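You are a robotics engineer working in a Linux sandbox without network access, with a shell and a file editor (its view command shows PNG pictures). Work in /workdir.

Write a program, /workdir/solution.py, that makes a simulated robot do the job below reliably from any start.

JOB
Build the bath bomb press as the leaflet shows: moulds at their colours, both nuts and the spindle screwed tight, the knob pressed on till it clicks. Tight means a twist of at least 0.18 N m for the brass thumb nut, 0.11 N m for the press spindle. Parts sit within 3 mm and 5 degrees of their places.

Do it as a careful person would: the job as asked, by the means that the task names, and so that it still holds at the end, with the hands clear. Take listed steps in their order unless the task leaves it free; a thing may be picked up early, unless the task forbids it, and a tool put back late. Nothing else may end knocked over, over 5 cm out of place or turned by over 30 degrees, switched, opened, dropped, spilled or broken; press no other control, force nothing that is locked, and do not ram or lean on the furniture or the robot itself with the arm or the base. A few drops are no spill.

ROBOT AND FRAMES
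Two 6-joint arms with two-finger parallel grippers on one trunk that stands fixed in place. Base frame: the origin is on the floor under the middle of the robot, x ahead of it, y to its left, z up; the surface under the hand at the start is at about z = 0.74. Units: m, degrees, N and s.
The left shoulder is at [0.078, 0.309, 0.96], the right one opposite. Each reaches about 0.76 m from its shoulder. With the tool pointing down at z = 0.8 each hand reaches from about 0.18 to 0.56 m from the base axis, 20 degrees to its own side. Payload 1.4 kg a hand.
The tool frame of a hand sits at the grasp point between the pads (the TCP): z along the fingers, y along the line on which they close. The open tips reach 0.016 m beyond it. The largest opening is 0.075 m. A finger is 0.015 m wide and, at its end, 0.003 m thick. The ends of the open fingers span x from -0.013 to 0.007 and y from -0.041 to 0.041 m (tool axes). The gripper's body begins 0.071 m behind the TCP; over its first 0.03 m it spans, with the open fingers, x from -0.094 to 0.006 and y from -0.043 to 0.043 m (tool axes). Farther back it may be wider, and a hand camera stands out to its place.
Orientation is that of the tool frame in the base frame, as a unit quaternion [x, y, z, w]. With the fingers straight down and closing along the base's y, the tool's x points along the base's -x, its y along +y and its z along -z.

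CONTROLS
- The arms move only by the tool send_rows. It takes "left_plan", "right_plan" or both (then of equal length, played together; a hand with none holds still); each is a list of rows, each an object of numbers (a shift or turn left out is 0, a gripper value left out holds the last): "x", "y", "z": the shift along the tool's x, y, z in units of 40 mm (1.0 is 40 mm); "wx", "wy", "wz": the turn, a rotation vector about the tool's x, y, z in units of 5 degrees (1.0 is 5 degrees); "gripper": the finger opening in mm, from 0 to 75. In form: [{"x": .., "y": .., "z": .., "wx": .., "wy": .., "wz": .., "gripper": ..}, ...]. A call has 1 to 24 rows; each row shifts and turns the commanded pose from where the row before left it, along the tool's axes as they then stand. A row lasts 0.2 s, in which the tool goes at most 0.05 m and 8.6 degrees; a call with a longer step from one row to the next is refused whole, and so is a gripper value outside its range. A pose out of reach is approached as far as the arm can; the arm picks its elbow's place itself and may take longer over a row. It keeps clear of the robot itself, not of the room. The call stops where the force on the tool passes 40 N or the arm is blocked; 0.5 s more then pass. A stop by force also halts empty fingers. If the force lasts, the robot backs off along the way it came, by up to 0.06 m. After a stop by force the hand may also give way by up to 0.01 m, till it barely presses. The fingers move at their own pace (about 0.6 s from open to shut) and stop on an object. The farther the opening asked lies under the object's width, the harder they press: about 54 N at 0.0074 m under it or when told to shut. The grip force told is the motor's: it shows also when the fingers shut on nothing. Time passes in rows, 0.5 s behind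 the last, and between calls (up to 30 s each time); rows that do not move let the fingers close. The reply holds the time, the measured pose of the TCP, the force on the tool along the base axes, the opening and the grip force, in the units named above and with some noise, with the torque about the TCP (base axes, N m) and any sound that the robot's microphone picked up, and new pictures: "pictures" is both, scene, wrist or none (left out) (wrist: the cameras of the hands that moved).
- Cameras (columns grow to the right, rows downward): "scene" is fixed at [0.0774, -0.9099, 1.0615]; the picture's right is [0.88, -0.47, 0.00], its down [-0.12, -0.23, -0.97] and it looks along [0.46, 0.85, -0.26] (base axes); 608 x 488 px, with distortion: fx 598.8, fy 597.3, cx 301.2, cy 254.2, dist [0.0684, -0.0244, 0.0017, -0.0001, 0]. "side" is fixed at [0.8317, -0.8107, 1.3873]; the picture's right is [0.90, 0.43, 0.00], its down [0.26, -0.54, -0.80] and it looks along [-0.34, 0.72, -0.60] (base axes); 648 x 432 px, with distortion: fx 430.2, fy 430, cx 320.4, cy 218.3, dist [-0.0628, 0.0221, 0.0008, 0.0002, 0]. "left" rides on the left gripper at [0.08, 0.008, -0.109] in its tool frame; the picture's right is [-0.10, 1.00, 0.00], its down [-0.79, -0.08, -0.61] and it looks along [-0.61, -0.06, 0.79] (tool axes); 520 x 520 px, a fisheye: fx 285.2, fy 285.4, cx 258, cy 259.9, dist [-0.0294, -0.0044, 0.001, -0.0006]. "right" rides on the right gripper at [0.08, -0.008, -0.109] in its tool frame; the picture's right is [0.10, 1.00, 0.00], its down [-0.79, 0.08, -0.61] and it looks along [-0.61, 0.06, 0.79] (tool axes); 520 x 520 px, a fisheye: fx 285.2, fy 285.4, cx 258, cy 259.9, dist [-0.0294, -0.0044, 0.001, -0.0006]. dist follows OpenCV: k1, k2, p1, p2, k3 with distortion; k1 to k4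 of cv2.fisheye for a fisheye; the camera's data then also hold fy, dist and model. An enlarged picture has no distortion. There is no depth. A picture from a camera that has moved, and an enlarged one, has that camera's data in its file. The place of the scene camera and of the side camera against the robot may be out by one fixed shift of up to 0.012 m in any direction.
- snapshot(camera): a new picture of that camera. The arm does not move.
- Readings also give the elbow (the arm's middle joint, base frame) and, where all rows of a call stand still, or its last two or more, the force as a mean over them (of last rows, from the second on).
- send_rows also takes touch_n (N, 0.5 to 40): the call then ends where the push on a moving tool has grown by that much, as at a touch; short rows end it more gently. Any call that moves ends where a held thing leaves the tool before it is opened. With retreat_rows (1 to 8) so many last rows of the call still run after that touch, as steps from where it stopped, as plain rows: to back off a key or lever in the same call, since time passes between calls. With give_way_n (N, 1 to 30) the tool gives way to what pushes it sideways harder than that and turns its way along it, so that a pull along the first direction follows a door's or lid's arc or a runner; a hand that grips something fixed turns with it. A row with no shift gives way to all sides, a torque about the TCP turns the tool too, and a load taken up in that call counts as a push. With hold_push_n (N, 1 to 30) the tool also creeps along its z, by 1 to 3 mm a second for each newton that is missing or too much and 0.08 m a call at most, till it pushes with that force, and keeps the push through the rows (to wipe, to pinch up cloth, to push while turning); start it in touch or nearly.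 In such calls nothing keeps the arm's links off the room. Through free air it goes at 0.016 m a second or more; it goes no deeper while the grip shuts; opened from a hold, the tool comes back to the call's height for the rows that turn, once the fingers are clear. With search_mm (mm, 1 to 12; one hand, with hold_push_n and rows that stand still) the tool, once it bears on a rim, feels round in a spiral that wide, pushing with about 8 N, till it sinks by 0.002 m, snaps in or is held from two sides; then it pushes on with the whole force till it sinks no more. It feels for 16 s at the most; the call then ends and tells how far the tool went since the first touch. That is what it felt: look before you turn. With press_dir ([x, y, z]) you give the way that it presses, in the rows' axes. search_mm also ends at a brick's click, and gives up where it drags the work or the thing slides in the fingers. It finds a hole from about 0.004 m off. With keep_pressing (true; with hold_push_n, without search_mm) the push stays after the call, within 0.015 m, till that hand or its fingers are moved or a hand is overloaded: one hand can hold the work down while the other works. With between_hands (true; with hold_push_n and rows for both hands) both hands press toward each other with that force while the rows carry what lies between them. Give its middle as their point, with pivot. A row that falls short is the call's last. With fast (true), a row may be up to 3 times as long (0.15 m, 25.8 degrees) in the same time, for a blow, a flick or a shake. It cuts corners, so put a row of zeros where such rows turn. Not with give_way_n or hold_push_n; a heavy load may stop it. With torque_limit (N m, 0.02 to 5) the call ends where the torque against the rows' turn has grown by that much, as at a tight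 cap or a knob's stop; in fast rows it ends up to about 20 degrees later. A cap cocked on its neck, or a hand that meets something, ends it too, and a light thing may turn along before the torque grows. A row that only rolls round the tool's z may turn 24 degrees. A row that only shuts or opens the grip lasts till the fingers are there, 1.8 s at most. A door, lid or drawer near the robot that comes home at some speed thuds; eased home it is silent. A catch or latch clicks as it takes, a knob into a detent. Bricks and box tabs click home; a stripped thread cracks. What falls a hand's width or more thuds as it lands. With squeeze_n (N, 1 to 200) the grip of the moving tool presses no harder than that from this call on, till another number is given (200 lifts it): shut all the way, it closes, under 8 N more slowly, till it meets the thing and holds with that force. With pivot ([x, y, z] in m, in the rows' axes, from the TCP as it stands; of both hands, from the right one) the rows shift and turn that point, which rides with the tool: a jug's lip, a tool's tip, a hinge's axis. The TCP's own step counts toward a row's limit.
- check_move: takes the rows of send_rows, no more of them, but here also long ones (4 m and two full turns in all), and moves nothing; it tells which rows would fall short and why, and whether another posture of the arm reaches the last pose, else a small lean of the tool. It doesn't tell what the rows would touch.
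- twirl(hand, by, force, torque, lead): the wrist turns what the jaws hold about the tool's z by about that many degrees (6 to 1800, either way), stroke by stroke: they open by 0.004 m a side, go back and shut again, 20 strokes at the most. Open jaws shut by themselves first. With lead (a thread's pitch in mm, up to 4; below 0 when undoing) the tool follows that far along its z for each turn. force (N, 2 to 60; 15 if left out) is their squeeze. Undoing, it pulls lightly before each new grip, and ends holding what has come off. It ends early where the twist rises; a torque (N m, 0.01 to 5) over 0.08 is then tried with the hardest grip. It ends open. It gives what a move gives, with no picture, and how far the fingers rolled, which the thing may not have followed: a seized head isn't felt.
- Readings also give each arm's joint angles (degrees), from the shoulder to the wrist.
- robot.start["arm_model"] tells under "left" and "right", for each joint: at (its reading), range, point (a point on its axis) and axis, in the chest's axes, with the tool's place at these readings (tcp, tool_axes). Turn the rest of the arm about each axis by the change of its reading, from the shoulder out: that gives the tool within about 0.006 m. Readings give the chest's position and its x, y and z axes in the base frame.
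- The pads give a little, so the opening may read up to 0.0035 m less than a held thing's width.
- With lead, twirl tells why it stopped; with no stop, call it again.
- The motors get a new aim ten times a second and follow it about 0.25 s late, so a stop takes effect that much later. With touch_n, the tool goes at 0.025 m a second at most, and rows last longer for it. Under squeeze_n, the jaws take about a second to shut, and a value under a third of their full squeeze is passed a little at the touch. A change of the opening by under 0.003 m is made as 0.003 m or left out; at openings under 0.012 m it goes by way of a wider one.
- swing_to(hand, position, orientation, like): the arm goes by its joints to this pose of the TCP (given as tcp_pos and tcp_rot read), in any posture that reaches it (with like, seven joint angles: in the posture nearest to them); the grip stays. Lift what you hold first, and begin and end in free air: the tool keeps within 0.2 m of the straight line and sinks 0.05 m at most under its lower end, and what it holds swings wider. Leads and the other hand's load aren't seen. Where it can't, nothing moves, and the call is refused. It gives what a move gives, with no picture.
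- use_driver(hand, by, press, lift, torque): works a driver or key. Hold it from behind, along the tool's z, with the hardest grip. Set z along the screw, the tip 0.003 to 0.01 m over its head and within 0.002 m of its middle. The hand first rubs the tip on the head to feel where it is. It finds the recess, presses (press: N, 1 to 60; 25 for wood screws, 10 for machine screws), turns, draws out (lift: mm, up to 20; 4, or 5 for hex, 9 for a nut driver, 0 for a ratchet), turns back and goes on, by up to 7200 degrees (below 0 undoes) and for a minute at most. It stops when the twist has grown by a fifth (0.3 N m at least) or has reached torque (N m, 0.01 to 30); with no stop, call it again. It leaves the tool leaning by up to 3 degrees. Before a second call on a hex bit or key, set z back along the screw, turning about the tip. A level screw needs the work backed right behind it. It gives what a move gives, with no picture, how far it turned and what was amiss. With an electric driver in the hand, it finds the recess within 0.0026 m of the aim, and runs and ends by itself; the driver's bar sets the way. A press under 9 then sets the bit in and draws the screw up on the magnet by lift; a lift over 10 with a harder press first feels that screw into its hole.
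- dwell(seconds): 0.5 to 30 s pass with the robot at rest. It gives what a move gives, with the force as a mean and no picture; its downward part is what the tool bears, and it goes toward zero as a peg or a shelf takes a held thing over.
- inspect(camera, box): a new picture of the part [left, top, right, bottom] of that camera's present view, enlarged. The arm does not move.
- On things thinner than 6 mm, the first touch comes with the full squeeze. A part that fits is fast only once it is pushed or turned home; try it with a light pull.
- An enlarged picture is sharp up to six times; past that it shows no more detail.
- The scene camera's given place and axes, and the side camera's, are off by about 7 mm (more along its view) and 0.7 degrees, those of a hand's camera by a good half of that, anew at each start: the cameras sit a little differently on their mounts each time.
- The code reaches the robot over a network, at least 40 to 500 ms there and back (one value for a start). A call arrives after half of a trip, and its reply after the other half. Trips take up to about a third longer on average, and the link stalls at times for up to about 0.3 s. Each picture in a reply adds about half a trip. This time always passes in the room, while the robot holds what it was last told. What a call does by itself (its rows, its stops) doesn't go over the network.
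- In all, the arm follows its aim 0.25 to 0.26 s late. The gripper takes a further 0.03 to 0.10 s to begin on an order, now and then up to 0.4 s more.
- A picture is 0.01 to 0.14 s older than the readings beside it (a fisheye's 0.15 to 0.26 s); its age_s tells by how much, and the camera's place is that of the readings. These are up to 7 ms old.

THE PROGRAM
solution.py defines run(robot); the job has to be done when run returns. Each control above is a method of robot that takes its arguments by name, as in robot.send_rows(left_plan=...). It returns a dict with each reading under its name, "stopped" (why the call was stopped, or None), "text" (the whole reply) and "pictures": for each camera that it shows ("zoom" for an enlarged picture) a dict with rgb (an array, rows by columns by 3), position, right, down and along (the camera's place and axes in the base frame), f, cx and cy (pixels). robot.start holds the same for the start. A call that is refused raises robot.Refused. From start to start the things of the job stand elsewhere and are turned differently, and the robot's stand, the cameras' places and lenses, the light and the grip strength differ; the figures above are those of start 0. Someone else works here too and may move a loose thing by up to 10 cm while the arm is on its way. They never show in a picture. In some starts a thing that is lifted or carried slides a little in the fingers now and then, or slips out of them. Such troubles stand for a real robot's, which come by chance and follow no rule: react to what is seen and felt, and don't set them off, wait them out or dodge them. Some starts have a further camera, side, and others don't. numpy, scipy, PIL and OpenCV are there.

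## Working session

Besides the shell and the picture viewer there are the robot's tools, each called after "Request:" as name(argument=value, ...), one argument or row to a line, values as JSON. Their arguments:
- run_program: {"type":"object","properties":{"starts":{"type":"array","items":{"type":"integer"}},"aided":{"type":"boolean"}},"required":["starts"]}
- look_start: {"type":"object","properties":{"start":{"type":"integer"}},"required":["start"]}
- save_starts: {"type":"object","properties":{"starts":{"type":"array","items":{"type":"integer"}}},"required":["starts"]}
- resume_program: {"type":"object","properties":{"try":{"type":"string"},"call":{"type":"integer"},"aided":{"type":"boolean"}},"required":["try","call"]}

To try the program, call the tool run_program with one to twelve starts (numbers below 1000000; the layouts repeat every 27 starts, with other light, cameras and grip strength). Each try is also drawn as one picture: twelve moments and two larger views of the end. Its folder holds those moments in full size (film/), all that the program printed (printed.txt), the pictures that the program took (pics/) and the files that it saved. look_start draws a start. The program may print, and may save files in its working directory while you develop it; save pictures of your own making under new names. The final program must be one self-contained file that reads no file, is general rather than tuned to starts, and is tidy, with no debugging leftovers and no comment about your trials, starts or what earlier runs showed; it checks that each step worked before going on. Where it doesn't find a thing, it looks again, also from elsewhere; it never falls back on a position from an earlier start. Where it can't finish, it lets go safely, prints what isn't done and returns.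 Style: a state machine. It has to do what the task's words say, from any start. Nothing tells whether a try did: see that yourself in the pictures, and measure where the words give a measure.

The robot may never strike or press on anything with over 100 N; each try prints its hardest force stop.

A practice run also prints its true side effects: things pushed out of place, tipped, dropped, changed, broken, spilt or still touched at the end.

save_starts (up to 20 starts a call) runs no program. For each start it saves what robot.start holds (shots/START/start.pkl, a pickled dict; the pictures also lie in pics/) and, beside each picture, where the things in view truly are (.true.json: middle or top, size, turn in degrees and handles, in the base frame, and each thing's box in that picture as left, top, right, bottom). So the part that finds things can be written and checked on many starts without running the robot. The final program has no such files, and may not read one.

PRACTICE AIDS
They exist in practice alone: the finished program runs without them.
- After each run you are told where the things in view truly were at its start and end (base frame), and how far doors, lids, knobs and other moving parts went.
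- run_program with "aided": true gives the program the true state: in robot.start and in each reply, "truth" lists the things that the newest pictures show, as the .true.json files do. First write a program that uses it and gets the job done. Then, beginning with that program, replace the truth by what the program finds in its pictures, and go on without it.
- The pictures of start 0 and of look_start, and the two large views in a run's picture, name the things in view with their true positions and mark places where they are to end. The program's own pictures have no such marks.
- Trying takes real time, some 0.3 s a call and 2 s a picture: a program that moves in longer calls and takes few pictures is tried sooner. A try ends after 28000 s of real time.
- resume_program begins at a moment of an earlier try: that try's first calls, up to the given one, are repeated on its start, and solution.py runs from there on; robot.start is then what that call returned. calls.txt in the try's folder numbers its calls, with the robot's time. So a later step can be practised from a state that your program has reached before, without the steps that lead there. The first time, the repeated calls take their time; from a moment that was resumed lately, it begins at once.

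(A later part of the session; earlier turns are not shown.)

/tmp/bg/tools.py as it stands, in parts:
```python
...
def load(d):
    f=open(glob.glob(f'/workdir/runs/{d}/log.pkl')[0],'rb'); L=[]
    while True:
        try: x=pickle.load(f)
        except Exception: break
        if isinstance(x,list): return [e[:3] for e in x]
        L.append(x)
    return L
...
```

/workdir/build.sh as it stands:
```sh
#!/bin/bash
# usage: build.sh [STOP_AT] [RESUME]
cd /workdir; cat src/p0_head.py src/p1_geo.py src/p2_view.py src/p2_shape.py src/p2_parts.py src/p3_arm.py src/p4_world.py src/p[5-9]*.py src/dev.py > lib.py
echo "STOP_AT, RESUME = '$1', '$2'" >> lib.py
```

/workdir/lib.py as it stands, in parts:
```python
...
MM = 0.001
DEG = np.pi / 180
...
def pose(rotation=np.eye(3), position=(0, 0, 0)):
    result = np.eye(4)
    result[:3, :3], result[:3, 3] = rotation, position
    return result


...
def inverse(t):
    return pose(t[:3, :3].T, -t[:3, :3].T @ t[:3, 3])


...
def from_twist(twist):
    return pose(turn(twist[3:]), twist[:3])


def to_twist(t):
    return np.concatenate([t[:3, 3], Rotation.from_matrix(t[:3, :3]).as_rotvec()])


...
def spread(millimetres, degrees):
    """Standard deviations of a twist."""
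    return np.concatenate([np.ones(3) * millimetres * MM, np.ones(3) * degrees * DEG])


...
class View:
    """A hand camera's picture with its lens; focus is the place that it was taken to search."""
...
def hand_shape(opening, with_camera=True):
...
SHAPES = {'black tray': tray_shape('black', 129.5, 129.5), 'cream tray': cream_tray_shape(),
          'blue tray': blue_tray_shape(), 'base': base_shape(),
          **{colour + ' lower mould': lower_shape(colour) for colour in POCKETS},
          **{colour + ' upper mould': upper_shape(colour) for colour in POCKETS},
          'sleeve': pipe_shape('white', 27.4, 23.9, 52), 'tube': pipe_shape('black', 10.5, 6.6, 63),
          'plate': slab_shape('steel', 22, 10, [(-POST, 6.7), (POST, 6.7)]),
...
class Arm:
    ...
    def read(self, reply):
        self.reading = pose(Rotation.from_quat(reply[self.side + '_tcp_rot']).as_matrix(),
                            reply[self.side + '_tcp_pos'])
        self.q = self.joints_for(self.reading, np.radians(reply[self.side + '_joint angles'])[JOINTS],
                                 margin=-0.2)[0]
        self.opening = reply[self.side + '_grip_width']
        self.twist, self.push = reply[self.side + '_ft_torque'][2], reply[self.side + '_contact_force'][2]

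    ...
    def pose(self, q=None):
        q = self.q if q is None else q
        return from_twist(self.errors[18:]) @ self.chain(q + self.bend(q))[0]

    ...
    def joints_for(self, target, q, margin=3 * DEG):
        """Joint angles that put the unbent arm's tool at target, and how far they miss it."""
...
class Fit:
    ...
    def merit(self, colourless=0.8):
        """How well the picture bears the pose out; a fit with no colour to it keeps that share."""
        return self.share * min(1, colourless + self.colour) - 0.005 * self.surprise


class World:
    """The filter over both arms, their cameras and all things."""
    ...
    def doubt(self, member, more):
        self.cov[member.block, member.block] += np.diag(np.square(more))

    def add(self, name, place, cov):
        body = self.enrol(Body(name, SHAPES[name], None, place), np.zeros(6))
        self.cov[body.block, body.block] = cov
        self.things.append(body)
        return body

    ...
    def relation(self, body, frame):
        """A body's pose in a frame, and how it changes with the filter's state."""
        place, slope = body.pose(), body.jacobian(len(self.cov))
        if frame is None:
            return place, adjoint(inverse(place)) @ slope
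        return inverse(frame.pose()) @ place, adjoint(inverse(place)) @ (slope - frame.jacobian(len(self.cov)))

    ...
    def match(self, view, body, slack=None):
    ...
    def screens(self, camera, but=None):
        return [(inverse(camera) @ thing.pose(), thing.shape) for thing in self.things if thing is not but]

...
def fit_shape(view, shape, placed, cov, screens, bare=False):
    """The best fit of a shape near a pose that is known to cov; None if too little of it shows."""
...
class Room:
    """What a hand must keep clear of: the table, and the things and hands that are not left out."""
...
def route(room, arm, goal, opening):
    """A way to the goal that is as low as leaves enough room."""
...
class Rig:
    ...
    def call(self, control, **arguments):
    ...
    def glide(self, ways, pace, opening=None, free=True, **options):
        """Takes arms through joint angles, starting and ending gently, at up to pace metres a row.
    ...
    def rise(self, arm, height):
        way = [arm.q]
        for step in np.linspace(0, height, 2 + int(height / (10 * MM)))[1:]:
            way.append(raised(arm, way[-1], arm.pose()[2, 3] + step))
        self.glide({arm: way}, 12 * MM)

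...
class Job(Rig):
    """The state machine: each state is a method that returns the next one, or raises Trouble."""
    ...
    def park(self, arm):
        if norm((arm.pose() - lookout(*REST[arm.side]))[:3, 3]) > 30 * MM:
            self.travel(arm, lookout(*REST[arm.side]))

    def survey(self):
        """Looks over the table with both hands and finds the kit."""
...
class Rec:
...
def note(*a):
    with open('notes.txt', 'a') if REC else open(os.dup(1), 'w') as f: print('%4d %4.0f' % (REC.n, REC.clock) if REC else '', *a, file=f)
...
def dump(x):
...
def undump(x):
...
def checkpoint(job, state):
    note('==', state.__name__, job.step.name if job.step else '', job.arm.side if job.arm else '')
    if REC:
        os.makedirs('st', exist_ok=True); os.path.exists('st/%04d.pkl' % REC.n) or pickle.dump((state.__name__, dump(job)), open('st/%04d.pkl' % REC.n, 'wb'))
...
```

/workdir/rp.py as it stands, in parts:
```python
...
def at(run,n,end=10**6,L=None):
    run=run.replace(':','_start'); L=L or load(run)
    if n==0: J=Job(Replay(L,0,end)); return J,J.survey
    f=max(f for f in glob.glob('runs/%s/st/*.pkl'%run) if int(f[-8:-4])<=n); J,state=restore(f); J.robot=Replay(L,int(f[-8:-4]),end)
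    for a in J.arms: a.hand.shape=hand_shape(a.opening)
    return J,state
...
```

```bash
cd /workdir && ./build.sh && cp lib.py solution.py && cat >> solution.py <<'E'
def run(robot):
    global REC
    REC = Rec(robot); REC.state = ''; job = Job(REC); REC.job = job; job.survey(); checkpoint(job, job.choose)
    a = job.right; job.park(job.left)
    def series(tag, n=5):
        note('series', tag)
        for i in range(n):
            job.call('snapshot', camera='right'); r = job.call('send_rows', right_plan=[{}])
            note('   ', r['clock'], r['right_tcp_pos'], r['right_joint angles'], r['right_contact_force'])
    def go(q, pace, **k):
        q = np.array(q) * DEG
        try:
            job.glide({a: route(Room(job.world, a), a, q, 75 * MM)}, pace, **k)
        except Trouble as t: note('TROUBLE', t)
    A, B, C = [17.6, 60.6, 43.7, 62.8, 82.5, 109.4], [17.16, 4.36, 101.84, 71.05, 73.32, 71.07], [-11.45, 56.86, 50.02, 69.12, 72.65, 73.34]
    R = [-24.27, 1.01, 103.9, 65.94, 91.8, -22.57]
    go(R, 42 * MM); go(A, 42 * MM); series('A fast')
    try: job.rise(a, 45 * MM)
    except Trouble as t: note('TROUBLE', t)
    series('rise')
    go(R, 42 * MM); go(A, 20 * MM); series('A slow')
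    go(C, 42 * MM); series('C fast'); go(B, 42 * MM); series('B fast')
    job.park(a)
E
```

```text
(no output)
```

Request:
run_program(
  starts=[68],
  aided=true,
)

```text
start 68: the program ran to its end; ended at 137 s after 80 calls; force stops 0; side effects: none; picture: runs/024_start68/film.png
truly, at the start (base frame, m): press base middle [0.469, -0.065, 0.81], turned -94.0 degrees; pink lower mould middle [0.461, 0.166, 0.759], turned -90.0 degrees; mould sleeve middle [0.627, 0.417, 0.766], turned 120.0 degrees; pink upper mould middle [0.545, 0.25, 0.762], turned -90.0 degrees; yellow lower mould middle [0.461, 0.334, 0.759], turned -90.0 degrees; mould sleeve middle [0.644, 0.272, 0.77], turned -21.0 degrees; yellow upper mould middle [0.545, 0.166, 0.762], turned -90.0 degrees; teal lower mould middle [0.461, 0.25, 0.759], turned -90.0 degrees; mould sleeve middle [0.629, 0.166, 0.77], turned -90.0 degrees; teal upper mould middle [0.545, 0.334, 0.762], turned -90.0 degrees; wide press plate middle [0.59, -0.07, 0.761], turned -90.0 degrees; red head bar middle [0.657, -0.07, 0.763], turned -90.0 degrees; stop tube middle [0.56, -0.3, 0.775], turned -90.0 degrees; stop tube middle [0.609, -0.511, 0.771], turned -68.0 degrees; brass thumb nut middle [0.48, -0.295, 0.751], turned -90.0 degrees; brass thumb nut middle [0.451, -0.356, 0.752], turned 179.0 degrees
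truly, at the end (base frame, m): press base middle [0.469, -0.065, 0.81], turned -94.0 degrees; pink lower mould middle [0.461, 0.166, 0.759], turned -90.0 degrees; mould sleeve middle [0.627, 0.417, 0.766], turned 120.0 degrees; pink upper mould middle [0.545, 0.25, 0.762], turned -90.0 degrees; yellow lower mould middle [0.461, 0.334, 0.759], turned -90.0 degrees; mould sleeve middle [0.644, 0.272, 0.77], turned -21.0 degrees; yellow upper mould middle [0.545, 0.166, 0.762], turned -90.0 degrees; teal lower mould middle [0.461, 0.25, 0.759], turned -90.0 degrees; mould sleeve middle [0.629, 0.166, 0.77], turned -90.0 degrees; teal upper mould middle [0.545, 0.334, 0.762], turned -90.0 degrees; wide press plate middle [0.59, -0.07, 0.761], turned -90.0 degrees; red head bar middle [0.657, -0.07, 0.763], turned -90.0 degrees; stop tube middle [0.56, -0.3, 0.775], turned -90.0 degrees; stop tube middle [0.609, -0.511, 0.771], turned -68.0 degrees; brass thumb nut middle [0.48, -0.295, 0.751], turned -90.0 degrees; brass thumb nut middle [0.451, -0.356, 0.752], turned 179.0 degrees
```

```bash
cd /workdir; cat runs/024_start68/notes.txt | awk '$1>18' | cut -c1-150; cat > /tmp/d.py <<'E'
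from rp import *
name='024:68'; side='right'; L=load('024_start68'); lib.shown=lambda *a:None; lib.note=lambda *a:None
J0,_=at(name,18,L=L); W0=J0.world
stat=[(t.name,t.pose()) for t in W0.things if t.name in('plate','bar','nut','base','tube')]
last=L[0][2]; lib.SIGHT=0.5
for s in SHAPES.values(): s.sure=0.5
for i,(n,k,r) in enumerate(L):
    if 'left_tcp_pos' in r: last=r
    if n=='snapshot' and i>18:
        W=undump(dump(W0)); W.things=[]; arm=W.arms[1]
        for a in W.arms: a.read(last); a.held=None; a.hand.shape=hand_shape(a.opening,False); a.errors[12:18]=0; a.seen_from=a.q
        W.cov*=0; W.doubt(arm,np.r_[np.zeros(12),np.array([1,1.5,1.5,3,1.5,1])*DEG,spread(3,0.1)])
        for k_,p in stat: W.add(k_,p,np.diag(spread(0.3,0.05)**2))
        v=View(r['pictures'][side]); v.arm=arm; before=arm.pose(); v.screens=[(inverse(arm.camera.local),arm.hand.shape)]
        best=(-9,None)
        for t in W.things:
            if t.name not in('nut','tube'):
                placed,slope=W.relation(t,arm.camera)
                f=fit_shape(v,t.shape,placed,slope@W.cov@slope.T,v.screens+W.screens(arm.camera.pose(),t))
                if f and f.count>40 and f.merit(0.3)>best[0]: best=f.merit(0.3),t
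        if best[1] is None: print(i,'none'); continue
        for t in [best[1]]+[t for t in W.things if t is not best[1]]: W.match(v,t)
        d=to_twist(arm.pose()@inverse(before)); d[:3]=(arm.pose()-before)[:3,3]
        print(i,last['clock'],arm.q.round(3)/DEG//1,'tcp',d[:3]/MM,'rot',d[3:]/DEG,'dq',arm.errors[12:18]/DEG,*['%s%.2f'%(t.name[:2],t.fit.merit()) for t in W.things if t.fit],flush=True)
E
./py /tmp/d.py
```

```text
  19   62   route right 0.969 0.0
  20   65   route right 0.969 0.0
  22   72 TROUBLE the right hand is held up
  22   72 series A fast
  24   73     73.1 [0.5769, -0.0705, 0.8447] [17.8, 61.9, 0.0, 44.5, 63.0, 83.2, 109.8] [-0.4, 0.3, -0.5]
  26   75     74.6 [0.5769, -0.0705, 0.8447] [17.8, 61.9, 0.0, 44.5, 63.0, 83.2, 109.8] [-0.4, -1.2, 0.4]
  28   76     76.2 [0.5769, -0.0705, 0.8447] [17.8, 61.9, 0.0, 44.5, 63.0, 83.2, 109.8] [-1.3, -0.2, -0.1]
  30   78     77.7 [0.5769, -0.0705, 0.8447] [17.8, 61.9, 0.0, 44.5, 63.0, 83.2, 109.8] [-0.8, 0.2, 0.8]
  32   79     79.2 [0.577, -0.0704, 0.8447] [17.8, 61.9, 0.0, 44.5, 63.0, 83.2, 109.8] [-1.1, 0.5, 0.5]
  34   84 TROUBLE the right hand is held up
  34   84 series rise
  36   86     85.8 [0.6115, -0.0561, 0.8933] [18.1, 61.4, 0.0, 37.7, 60.2, 83.2, 109.5] [1.3, 0.4, 0.9]
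  38   87     87.2 [0.6114, -0.0561, 0.8932] [18.1, 61.4, 0.0, 37.7, 60.2, 83.2, 109.5] [0.7, -0.3, 0.3]
  40   89     88.7 [0.6114, -0.056, 0.8932] [18.1, 61.4, 0.0, 37.7, 60.2, 83.2, 109.5] [2.0, 0.2, 0.1]
  42   90     90.3 [0.6114, -0.056, 0.8931] [18.1, 61.4, 0.0, 37.7, 60.2, 83.2, 109.5] [1.4, -0.1, -0.5]
  44   92     91.8 [0.6114, -0.056, 0.8931] [18.1, 61.4, 0.0, 37.7, 60.2, 83.2, 109.5] [0.0, 0.4, 1.2]
  44   92   route right 0.969 0.0
  45   96   route right 0.972 0.0
  47  105 series A slow
  49  106     106.1 [0.5835, -0.0693, 0.8602] [17.5, 60.8, 0.0, 43.9, 62.5, 82.7, 109.4] [0.4, 0.1, 0.8]
  51  108     107.6 [0.5834, -0.0692, 0.8601] [17.5, 60.8, 0.0, 43.9, 62.5, 82.7, 109.4] [-0.4, -0.7, -0.8]
  53  109     109.2 [0.5834, -0.0692, 0.86] [17.6, 60.8, 0.0, 43.9, 62.5, 82.7, 109.4] [0.1, 0.0, 0.2]
  55  111     110.7 [0.5833, -0.0692, 0.86] [17.6, 60.8, 0.0, 43.9, 62.5, 82.7, 109.4] [0.3, 0.2, 0.0]
  57  112     112.2 [0.5833, -0.0692, 0.8599] [17.6, 60.8, 0.0, 43.9, 62.5, 82.7, 109.4] [0.5, -0.4, 0.8]
  57  112   route right 0.868 0.0
  58  115 series C fast
  60  117     116.7 [0.5641, -0.3109, 0.8676] [-11.5, 56.9, 0.0, 50.5, 68.4, 72.7, 73.2] [-0.8, 0.7, -0.5]
  62  118     118.2 [0.5641, -0.3109, 0.8676] [-11.5, 56.9, 0.0, 50.5, 68.4, 72.7, 73.2] [-1.5, 1.4, 0.3]
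  64  120     119.7 [0.5641, -0.311, 0.8677] [-11.5, 56.9, 0.0, 50.5, 68.4, 72.6, 73.2] [-1.0, -0.1, -1.3]
  66  121     121.1 [0.5641, -0.311, 0.8677] [-11.5, 56.9, 0.0, 50.5, 68.4, 72.6, 73.2] [-1.8, -0.1, -0.8]
  68  123     122.6 [0.5642, -0.311, 0.8677] [-11.5, 56.9, 0.0, 50.5, 68.4, 72.6, 73.2] [-1.1, -0.5, 0.2]
  68  123   route right 0.986 0.0
  69  126 series B fast
  71  128     127.9 [0.3074, -0.134, 0.9928] [16.8, 4.2, 0.0, 101.5, 72.3, 73.4, 71.0] [2.0, -0.1, 1.1]
  73  129     129.4 [0.3061, -0.1345, 0.9906] [16.8, 4.2, 0.0, 102.1, 72.1, 73.4, 71.0] [1.0, 0.4, 0.7]
  75  131     130.9 [0.3061, -0.1345, 0.9906] [16.8, 4.2, 0.0, 102.1, 72.1, 73.4, 71.0] [0.6, -0.7, -0.2]
  77  132     132.3 [0.3061, -0.1345, 0.9906] [16.8, 4.2, 0.0, 102.1, 72.0, 73.4, 71.0] [0.0, 0.5, 0.3]
  79  134     133.8 [0.3061, -0.1345, 0.9906] [16.8, 4.1, 0.0, 102.1, 72.0, 73.4, 71.0] [0.7, 0.9, 0.8]
  79  134   route right 0.987 0.0
23 71.5 [ 17.  62.  43.  63.  83. 109.] tcp [-16.26  -5.26  -3.85] rot [-0.29  0.74  0.2 ] dq [ 0.06 -0.95  2.63 -0.7   0.07 -0.2 ] ba0.72 ba0.98 pl0.95
25 73.1 [ 17.  62.  44.  63.  83. 109.] tcp [-5.92 -2.73 -3.12] rot [-0.27  0.79  0.15] dq [-0.03 -0.07  0.77  0.2   0.04 -0.21] ba0.78 ba0.99 pl0.94
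27 74.6 [ 17.  62.  44.  63.  83. 109.] tcp [-3.89 -1.56 -3.09] rot [-0.3   0.79  0.17] dq [ 0.01  0.12  0.4   0.36  0.06 -0.17] ba0.79 ba0.99 pl0.96
29 76.2 [ 17.  62.  44.  63.  83. 109.] tcp [-3.41 -1.07 -2.96] rot [-0.3   0.79  0.17] dq [ 0.04  0.16  0.29  0.42  0.06 -0.15] ba0.79 ba0.99 pl0.95
31 77.7 [ 17.  62.  44.  63.  83. 109.] tcp [-3.29 -0.83 -3.01] rot [-0.3   0.83  0.16] dq [ 0.05  0.18  0.25  0.46  0.05 -0.12] ba0.79 ba0.99 pl0.94
35 84.0 [ 18.  61.  37.  60.  83. 109.] tcp [-11.06  -3.16  -6.94] rot [-0.35  0.87  0.12] dq [ 0.06 -0.09  1.36 -0.22  0.06 -0.11] ba0.71 ba0.91 pl0.96
37 85.8 [ 18.  61.  37.  60.  83. 109.] tcp [-4.8  -0.75 -6.25] rot [-0.42  0.69  0.12] dq [ 0.13  0.28  0.57 -0.03  0.19 -0.05] ba0.79 ba0.90 pl0.97
39 87.2 [ 18.  61.  37.  60.  83. 109.] tcp [-2.6  -0.22 -5.79] rot [-0.39  0.69  0.13] dq [ 0.1   0.4   0.29  0.11  0.16 -0.07] ba0.79 ba0.91 pl0.97
41 88.7 [ 18.  61.  37.  60.  83. 109.] tcp [-2.27 -0.21 -5.62] rot [-0.4   0.7   0.13] dq [ 0.09  0.41  0.24  0.15  0.16 -0.07] ba0.79 ba0.89 pl0.97
43 90.3 [ 18.  61.  37.  60.  83. 109.] tcp [-2.16 -0.2  -5.43] rot [-0.38  0.73  0.14] dq [ 0.08  0.41  0.2   0.21  0.13 -0.09] ba0.78 ba0.90 pl0.97
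48 104.7 [ 17.  60.  43.  62.  82. 109.] tcp [ 5.66  1.12 -1.47] rot [-0.47  0.74  0.04] dq [-0.04  0.8  -1.3   1.26  0.23 -0.06] ba0.77 ba0.97 pl0.93
50 106.1 [ 17.  60.  43.  62.  82. 109.] tcp [-0.75 -1.14 -1.49] rot [-0.45  0.71  0.04] dq [-0.02  0.22 -0.2   0.77  0.23 -0.07] ba0.79 ba0.98 pl0.93
52 107.6 [ 17.  60.  43.  62.  82. 109.] tcp [-2.36 -1.57 -1.49] rot [-0.46  0.66  0.03] dq [-0.    0.06  0.09  0.62  0.25 -0.05] ba0.78 ba0.99 pl0.92
54 109.2 [ 17.  60.  43.  62.  82. 109.] tcp [-2.66 -1.48 -1.53] rot [-0.49  0.71  0.03] dq [ 0.01  0.06  0.1   0.67  0.26 -0.04] ba0.79 ba0.99 pl0.94
56 110.7 [ 17.  60.  43.  62.  82. 109.] tcp [-2.88 -1.47 -1.55] rot [-0.48  0.71  0.05] dq [ 0.02  0.04  0.14  0.64  0.26 -0.04] ba0.80 ba0.99 pl0.95
59 115.2 [-12.  56.  50.  68.  72.  73.] tcp [ 3.97  9.81 -1.35] rot [-0.34  0.51  0.3 ] dq [ 1.    0.4  -0.54  0.26  0.31  0.81] ba0.68 tu0.81 ba0.88 nu0.83 nu0.72 pl0.67
61 116.7 [-12.  56.  50.  68.  72.  73.] tcp [ 1.08  6.96 -1.82] rot [-0.13  0.55  0.28] dq [ 0.7   0.3  -0.15  0.19  0.17  0.48] ba0.68 tu0.82 ba0.89 nu0.83 nu0.76 pl0.70
63 118.2 [-12.  56.  50.  68.  72.  73.] tcp [-0.25  5.39 -1.81] rot [-0.14  0.51  0.28] dq [0.55 0.19 0.03 0.13 0.2  0.32] ba0.70 tu0.82 ba0.89 nu0.84 nu0.76 pl0.72
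65 119.7 [-12.  56.  50.  68.  72.  73.] tcp [-0.72  4.15 -2.05] rot [-0.07  0.51  0.27] dq [0.43 0.21 0.1  0.12 0.14 0.19] ba0.67 tu0.80 ba0.89 nu0.85 nu0.74 pl0.70
67 121.1 [-12.  56.  50.  68.  72.  73.] tcp [-1.2   3.38 -2.04] rot [-0.1   0.44  0.24] dq [0.36 0.14 0.19 0.03 0.17 0.15] ba0.68 tu0.83 ba0.89 nu0.85 nu0.75 pl0.68
70 126.4 [ 16.   4. 101.  72.  73.  71.] tcp [30.23  1.21 22.26] rot [ 1.35 -6.59  0.08] dq [-0.77 -0.42 -4.69 -1.43  0.56 -0.77] ba0.72 ba0.95 nu0.85 nu0.78 pl0.81
72 127.9 [ 16.   4. 101.  72.  73.  70.] tcp [ 3.6  -2.36 -1.66] rot [-0.29  0.19 -0.14] dq [-0.3   0.58 -0.26 -0.02  0.27 -0.13] ba0.85 ba0.92 pl0.86
74 129.4 [ 16.   4. 101.  72.  73.  70.] tcp [ 2.71 -0.57 -0.45] rot [-0.32  0.14 -0.15] dq [-0.11  0.45 -0.37  0.11  0.26  0.08] ba0.86 ba0.92 pl0.84
76 130.9 [ 16.   4. 101.  72.  73.  70.] tcp [ 1.82 -0.9  -1.15] rot [-0.26  0.1  -0.12] dq [-0.12  0.31 -0.11 -0.05  0.22  0.03] ba0.86 ba0.94 pl0.86
78 132.3 [ 16.   4. 101.  72.  73.  70.] tcp [ 1.13 -0.65 -0.95] rot [-0.3   0.1  -0.13] dq [-0.07  0.22 -0.07 -0.01  0.25  0.1 ] ba0.85 ba0.94 pl0.83
```

```bash
cd /workdir && cat > /tmp/e.py <<'E'
from rp import *
L=load('024_start68'); W=World(L[0][2]); a=W.arms[1]; cmd=a.reading.copy()
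for i,(n,k,r) in enumerate(L):
    if n=='send_rows' and 'right_plan' in k:
        path=[]
        for row in k['right_plan']:
            cmd=cmd@from_twist(np.array([row.get(c,0) for c in('x','y','z','wx','wy','wz')])*spread(40,5)); path.append(a.joints_for(cmd,path[-1] if path else a.q)[0])
        a.read(r)
        if len(k['right_plan'])>1:
            print(i,len(path),'cmd',cmd[:3,3]/MM,path[-1]/DEG,'read-cmd',(a.reading-cmd)[:3,3]/MM,(a.q-path[-1])/DEG,r['clock'],[x for x in r if x not in L[24][2]], r['stopped'])
        if i in(33,34,21,22): print(np.array(path)/DEG); print(r['text'][-700:])
E
./py /tmp/e.py; cp /tmp/d.py t45.py
```

```text
1 11 cmd [ 426.43 -126.78  957.16] [25.42 23.82 80.25 59.65 94.1  14.69] read-cmd [ 0.87  0.48 -0.36] [ 0.   -0.02  0.14 -0.37  0.01  0.05] 2.9 ["left joints allow a turn about the tool's z of"] None
4 12 cmd [ 446.34 -210.42  953.88] [ 16.43  22.37  83.2   61.07  88.08 -41.01] read-cmd [0.26 1.62 0.02] [ 0.21  0.3  -0.44  0.28  0.03  0.2 ] 8.3 ["left joints allow a turn about the tool's z of"] None
7 13 cmd [ 512.22 -330.8   959.08] [-3.28 26.14 78.17 49.92 91.22 -1.58] read-cmd [0.28 2.3  0.92] [ 0.24 -0.04 -0.14  0.11 -0.19 -0.17] 13.1 ["left joints allow a turn about the tool's z of"] None
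10 15 cmd [ 478.73 -518.15  953.14] [-27.01  32.7   69.13  54.58  87.38 -15.35] read-cmd [0.67 1.55 1.16] [ 0.2  -0.19  0.06 -0.03 -0.    0.  ] 18.5 ["left joints allow a turn about the tool's z of"] None
13 11 cmd [ 513.68 -470.1   942.12] [-20.36  38.49  61.78  59.41  98.21  30.77] read-cmd [ 0.12 -0.9   1.68] [-0.14 -0.07 -0.23  0.07 -0.22 -0.47] 23.1 ["left joints allow a turn about the tool's z of"] None
16 12 cmd [ 577.11 -466.96  951.29] [-18.52  40.7   59.82  45.45  83.96 -15.12] read-cmd [-0.21 -0.14  0.41] [-0.04 -0.11  0.12 -0.08 -0.    0.22] 27.6 ["left joints allow a turn about the tool's z of"] None
20 12 cmd [ 297.64 -433.49  976.35] [-24.45   0.62 104.2   66.38  92.06 -22.79] read-cmd [ 0.86  1.09 -0.85] [ 0.05  0.34 -0.19  0.14 -0.38 -0.01] 64.9 [] None
21 19 cmd [583.41 -66.81 860.85] [ 17.77  60.76  43.89  62.3   82.65 109.67] read-cmd [ -6.01  -2.89 -18.05] [-0.    1.44  0.66  0.33  0.31  0.06] 69.7 [] None
[[-23.41   2.27 102.9   65.87  92.08 -20.17]
 [-21.79   4.55 101.1   65.62  92.1  -15.46]
 [-19.42   8.    98.2   65.43  91.88  -8.47]
 [-16.39  12.6   93.99  65.89  91.56   0.73]
 [-13.1   17.73  88.85  66.4   91.11  10.93]
 [ -9.92  22.78  83.36  67.24  90.45  21.01]
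 [ -6.83  27.71  77.62  68.31  89.62  30.98]
 [ -3.79  32.48  71.71  69.51  88.65  40.87]
 [ -0.77  37.07  65.74  70.72  87.58  50.73]
 [  2.24  41.44  59.81  71.84  86.48  60.58]
 [  5.26  45.56  54.06  72.75  85.39  70.46]
 [  8.34  49.35  48.68  73.34  84.39  80.39]
 [ 11.47  52.72  43.89  73.46  83.55  90.41]
 [ 14.69  55.56  39.98  72.62  82.93 100.53]
 [ 17.59  57.53  37.59  71.48  82.61 109.49]
 [ 17.68  59.11  40.99  66.89  82.63 109.58]
 [ 17.74  60.21  42.92  63.83  82.64 109.64]
 [ 17.77  60.76  43.89  62.3   82.65 109.67]
 [ 17.77  60.76  43.89  62.3   82.65 109.67]]
009]
left_contact_force: [0.0, -0.9, 0.6]
left_ft_torque: [0.0, -0.01, -0.02]
left_grip_width: 0.0749
left_gripper_force: 0.1
left_joint angles: [-23.4, 10.8, 0.0, 95.2, 72.9, 90.1, -20.1]
left_elbow: [0.124, 0.3279, 1.2189]
right_tcp_pos: [0.5774, -0.0697, 0.8428]
right_tcp_rot: [0.711, 0.695, 0.11, -0.014]
right_contact_force: [-0.8, 0.2, -0.9]
right_ft_torque: [0.0, 0.0, 0.0]
right_grip_width: 0.0749
right_gripper_force: 0.1
right_joint angles: [17.7, 62.3, 0.0, 44.4, 62.8, 82.9, 109.7]
right_elbow: [0.3019, -0.2231, 1.0832]
right joints allow a turn about the tool's z of: [0.0, -20.0]
chest position: [-0.0001, -0.0001, 0.96]
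chest axes: [[1.0, 0.0, 0.0], [0.0, 1.0, 0.0], [0.0, 0.0, 1.0]]
22 5 cmd [576.32 -70.83 842.2 ] [ 17.76  62.19  44.55  62.98  83.19 109.73] read-cmd [ 1.48 -0.87  3.1 ] [-0.14 -0.   -0.64  0.44 -0.04  0.07] 71.5 [] None
[[ 17.77  61.03  44.01  62.63  82.89 109.68]
 [ 17.76  61.48  44.22  62.82  83.04 109.7 ]
 [ 17.76  61.93  44.42  62.92  83.13 109.72]
 [ 17.76  62.19  44.55  62.98  83.19 109.73]
 [ 17.76  62.19  44.55  62.98  83.19 109.73]]

left_contact_force: [0.0, -0.6, -0.2]
left_ft_torque: [-0.01, -0.01, 0.03]
left_grip_width: 0.0749
left_gripper_force: 0.0
left_joint angles: [-23.4, 10.8, 0.0, 95.2, 72.9, 90.1, -20.1]
left_elbow: [0.124, 0.3279, 1.2189]
right_tcp_pos: [0.5778, -0.0717, 0.8453]
right_tcp_rot: [0.712, 0.693, 0.108, -0.013]
right_contact_force: [3.3, 1.3, -0.6]
right_ft_torque: [0.0, 0.04, -0.02]
right_grip_width: 0.0749
right_gripper_force: 0.1
right_joint angles: [17.6, 61.9, 0.0, 44.6, 63.0, 83.2, 109.8]
right_elbow: [0.3011, -0.2228, 1.084]
right joints allow a turn about the tool's z of: [0.0, -20.0]
chest position: [-0.0001, -0.0001, 0.96]
chest axes: [[1.0, 0.0, 0.0], [0.0, 1.0, 0.0], [0.0, 0.0, 1.0]]
33 6 cmd [574.02 -70.58 884.83] [ 17.89  62.7   33.77  73.62  83.32 109.77] read-cmd [37.88 12.28  7.47] [ -0.02  -0.8    2.99 -12.67  -0.08  -0.1 ] 81.2 [] None
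[[ 18.02  61.74  43.93  63.79  83.31 109.93]
 [ 17.99  61.54  41.65  66.29  83.31 109.88]
 [ 17.95  62.05  38.95  69.    83.32 109.84]
 [ 17.91  62.42  35.63  72.01  83.32 109.79]
 [ 17.89  62.7   33.77  73.62  83.32 109.77]
 [ 17.89  62.7   33.77  73.62  83.32 109.77]]
_contact_force: [0.1, 0.4, 0.2]
left_ft_torque: [-0.02, -0.01, 0.02]
left_grip_width: 0.0749
left_gripper_force: 0.0
left_joint angles: [-23.4, 10.8, 0.0, 95.2, 72.9, 90.1, -20.1]
left_elbow: [0.124, 0.3279, 1.2189]
right_tcp_pos: [0.6119, -0.0583, 0.8923]
right_tcp_rot: [0.698, 0.691, 0.184, 0.026]
right_contact_force: [-18.2, -6.9, -6.6]
right_ft_torque: [0.26, -0.67, 0.01]
right_grip_width: 0.0749
right_gripper_force: 0.1
right_joint angles: [17.9, 61.7, 0.0, 37.2, 60.7, 83.2, 109.6]
right_elbow: [0.3, -0.2229, 1.085]
right joints allow a turn about the tool's z of: [0.0, -10.0]
chest position: [-0.0001, -0.0001, 0.96]
chest axes: [[1.0, 0.0, -0.0001], [0.0, 1.0, 0.0], [0.0001, 0.0, 1.0]]
34 10 cmd [610.36 -55.8  892.26] [ 18.12  61.28  38.07  60.04  83.17 109.46] read-cmd [ 1.14 -0.3   1.04] [-0.05  0.23 -0.64  0.28  0.05  0.1 ] 84.0 [] None
[[ 17.92  62.17  34.45  72.3   83.31 109.72]
 [ 17.98  62.03  34.92  70.69  83.29 109.63]
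 [ 18.03  61.92  35.4   69.08  83.27 109.58]
 [ 18.05  61.8   35.87  67.46  83.25 109.56]
 [ 18.06  61.69  36.35  65.85  83.23 109.54]
 [ 18.08  61.58  36.82  64.24  83.21 109.52]
 [ 18.09  61.46  37.3   62.62  83.2  109.5 ]
 [ 18.11  61.35  37.78  61.01  83.18 109.47]
 [ 18.12  61.28  38.07  60.04  83.17 109.46]
 [ 18.12  61.28  38.07  60.04  83.17 109.46]]
009]
left_contact_force: [0.6, 0.2, 0.0]
left_ft_torque: [0.01, -0.01, 0.01]
left_grip_width: 0.0749
left_gripper_force: 0.1
left_joint angles: [-23.4, 10.8, 0.0, 95.2, 72.9, 90.1, -20.1]
left_elbow: [0.124, 0.3279, 1.2189]
right_tcp_pos: [0.6115, -0.0561, 0.8933]
right_tcp_rot: [0.696, 0.693, 0.187, 0.027]
right_contact_force: [0.4, -0.8, 0.0]
right_ft_torque: [0.01, -0.01, 0.0]
right_grip_width: 0.0749
right_gripper_force: 0.1
right_joint angles: [18.1, 61.4, 0.0, 37.7, 60.2, 83.2, 109.5]
right_elbow: [0.299, -0.2221, 1.0861]
right joints allow a turn about the tool's z of: [0.0, -10.0]
chest position: [-0.0001, -0.0001, 0.96]
chest axes: [[1.0, 0.0, 0.0], [0.0, 1.0, 0.0], [0.0, 0.0, 1.0]]
45 18 cmd [ 299.43 -433.93  975.81] [-24.42   0.89 104.04  66.14  91.97 -22.91] read-cmd [3.57 1.23 2.99] [ 0.28  0.21 -0.93  0.32 -0.37  0.25] 96.3 [] None
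46 24 cmd [ 559.59 -129.69  915.74] [12.01 53.46 43.69 73.04 83.44 92.26] read-cmd [26.41  4.49  5.56] [-0.02  0.62 -1.12 -5.88  0.32 -0.22] 102.2 [] None
47 8 cmd [580.54 -68.95 855.59] [ 17.62  60.6   45.2   61.88  82.55 109.5 ] read-cmd [ 2.96 -0.35  4.71] [-0.09  0.24 -1.43  0.69  0.14 -0.08] 104.7 [] None
58 11 cmd [ 561.52 -311.23  867.84] [-11.6   56.87  50.52  69.06  72.57  73.13] read-cmd [ 2.48  0.33 -0.24] [ 0.12 -0.05  0.12 -0.76  0.09  0.04] 115.2 [] None
69 14 cmd [ 304.75 -133.    991.36] [ 17.19   3.8  102.26  71.83  73.43  70.96] read-cmd [4.75 0.   3.54] [-0.32  0.37 -1.19  0.27 -0.07  0.16] 126.4 [] None
80 13 cmd [ 313.89 -434.52  973.79] [-23.4    3.21 102.09  65.16  92.02 -22.19] read-cmd [-0.09  1.22 -1.39] [0.26 0.18 0.13 0.02 0.12 0.15] 137.3 [] None
```

Request:
run_program(
  starts=[56,41],
  aided=true,
)

```text
start 56: the program ran to its end; ended at 110 s after 78 calls; force stops 0; side effects: none; picture: runs/025_start56/film.png
truly, at the start (base frame, m): press base middle [0.49, -0.07, 0.81], turned -90.0 degrees; pink lower mould middle [0.461, 0.166, 0.759], turned -90.0 degrees; mould sleeve middle [0.698, 0.4, 0.766], turned -130.0 degrees; pink upper mould middle [0.545, 0.25, 0.762], turned -90.0 degrees; yellow lower mould middle [0.461, 0.334, 0.759], turned -90.0 degrees; mould sleeve middle [0.629, 0.25, 0.77], turned -90.0 degrees; yellow upper mould middle [0.545, 0.166, 0.762], turned -90.0 degrees; teal lower mould middle [0.461, 0.25, 0.759], turned -90.0 degrees; mould sleeve middle [0.629, 0.166, 0.77], turned -90.0 degrees; teal upper mould middle [0.545, 0.334, 0.762], turned -90.0 degrees; wide press plate middle [0.59, -0.07, 0.761], turned -90.0 degrees; red head bar middle [0.668, -0.147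, 0.762], turned -86.0 degrees; stop tube middle [0.56, -0.3, 0.775], turned -90.0 degrees; stop tube middle [0.557, -0.492, 0.771], turned 79.0 degrees; brass thumb nut middle [0.48, -0.295, 0.751], turned -90.0 degrees; brass thumb nut middle [0.458, -0.383, 0.751], turned 104.0 degrees
truly, at the end (base frame, m): press base middle [0.49, -0.07, 0.81], turned -90.0 degrees; pink lower mould middle [0.461, 0.166, 0.759], turned -90.0 degrees; mould sleeve middle [0.698, 0.4, 0.766], turned -130.0 degrees; pink upper mould middle [0.545, 0.25, 0.762], turned -90.0 degrees; yellow lower mould middle [0.461, 0.334, 0.759], turned -90.0 degrees; mould sleeve middle [0.629, 0.25, 0.77], turned -90.0 degrees; yellow upper mould middle [0.545, 0.166, 0.762], turned -90.0 degrees; teal lower mould middle [0.461, 0.25, 0.759], turned -90.0 degrees; mould sleeve middle [0.629, 0.166, 0.77], turned -90.0 degrees; teal upper mould middle [0.545, 0.334, 0.762], turned -90.0 degrees; wide press plate middle [0.59, -0.07, 0.761], turned -90.0 degrees; red head bar middle [0.668, -0.147, 0.762], turned -86.0 degrees; stop tube middle [0.56, -0.3, 0.775], turned -90.0 degrees; stop tube middle [0.557, -0.492, 0.771], turned 79.0 degrees; brass thumb nut middle [0.48, -0.295, 0.751], turned -90.0 degrees; brass thumb nut middle [0.458, -0.383, 0.751], turned 104.0 degrees

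start 41: the program ran to its end; ended at 113 s after 80 calls; force stops 1, the hardest at 40 N; side effects: none; picture: runs/025_start41/film.png
truly, at the start (base frame, m): press base middle [0.469, -0.065, 0.81], turned -94.0 degrees; pink lower mould middle [0.461, 0.166, 0.759], turned -90.0 degrees; mould sleeve middle [0.627, 0.417, 0.766], turned 120.0 degrees; pink upper mould middle [0.545, 0.25, 0.762], turned -90.0 degrees; yellow lower mould middle [0.461, 0.334, 0.759], turned -90.0 degrees; mould sleeve middle [0.644, 0.272, 0.77], turned -21.0 degrees; yellow upper mould middle [0.545, 0.166, 0.762], turned -90.0 degrees; teal lower mould middle [0.461, 0.25, 0.759], turned -90.0 degrees; mould sleeve middle [0.629, 0.166, 0.77], turned -90.0 degrees; teal upper mould middle [0.545, 0.334, 0.762], turned -90.0 degrees; wide press plate middle [0.59, -0.07, 0.761], turned -90.0 degrees; red head bar middle [0.657, -0.07, 0.763], turned -90.0 degrees; stop tube middle [0.56, -0.3, 0.775], turned -90.0 degrees; stop tube middle [0.609, -0.511, 0.771], turned -68.0 degrees; brass thumb nut middle [0.48, -0.295, 0.751], turned -90.0 degrees; brass thumb nut middle [0.451, -0.356, 0.752], turned 179.0 degrees
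truly, at the end (base frame, m): press base middle [0.469, -0.065, 0.81], turned -94.0 degrees; pink lower mould middle [0.461, 0.166, 0.759], turned -90.0 degrees; mould sleeve middle [0.627, 0.417, 0.766], turned 120.0 degrees; pink upper mould middle [0.545, 0.25, 0.762], turned -90.0 degrees; yellow lower mould middle [0.461, 0.334, 0.759], turned -90.0 degrees; mould sleeve middle [0.644, 0.272, 0.77], turned -21.0 degrees; yellow upper mould middle [0.545, 0.166, 0.762], turned -90.0 degrees; teal lower mould middle [0.461, 0.25, 0.759], turned -90.0 degrees; mould sleeve middle [0.629, 0.166, 0.77], turned -90.0 degrees; teal upper mould middle [0.545, 0.334, 0.762], turned -90.0 degrees; wide press plate middle [0.59, -0.07, 0.761], turned -90.0 degrees; red head bar middle [0.657, -0.07, 0.763], turned -90.0 degrees; stop tube middle [0.56, -0.3, 0.775], turned -90.0 degrees; stop tube middle [0.609, -0.511, 0.771], turned -68.0 degrees; brass thumb nut middle [0.48, -0.295, 0.751], turned -90.0 degrees; brass thumb nut middle [0.451, -0.356, 0.752], turned 179.0 degrees
```

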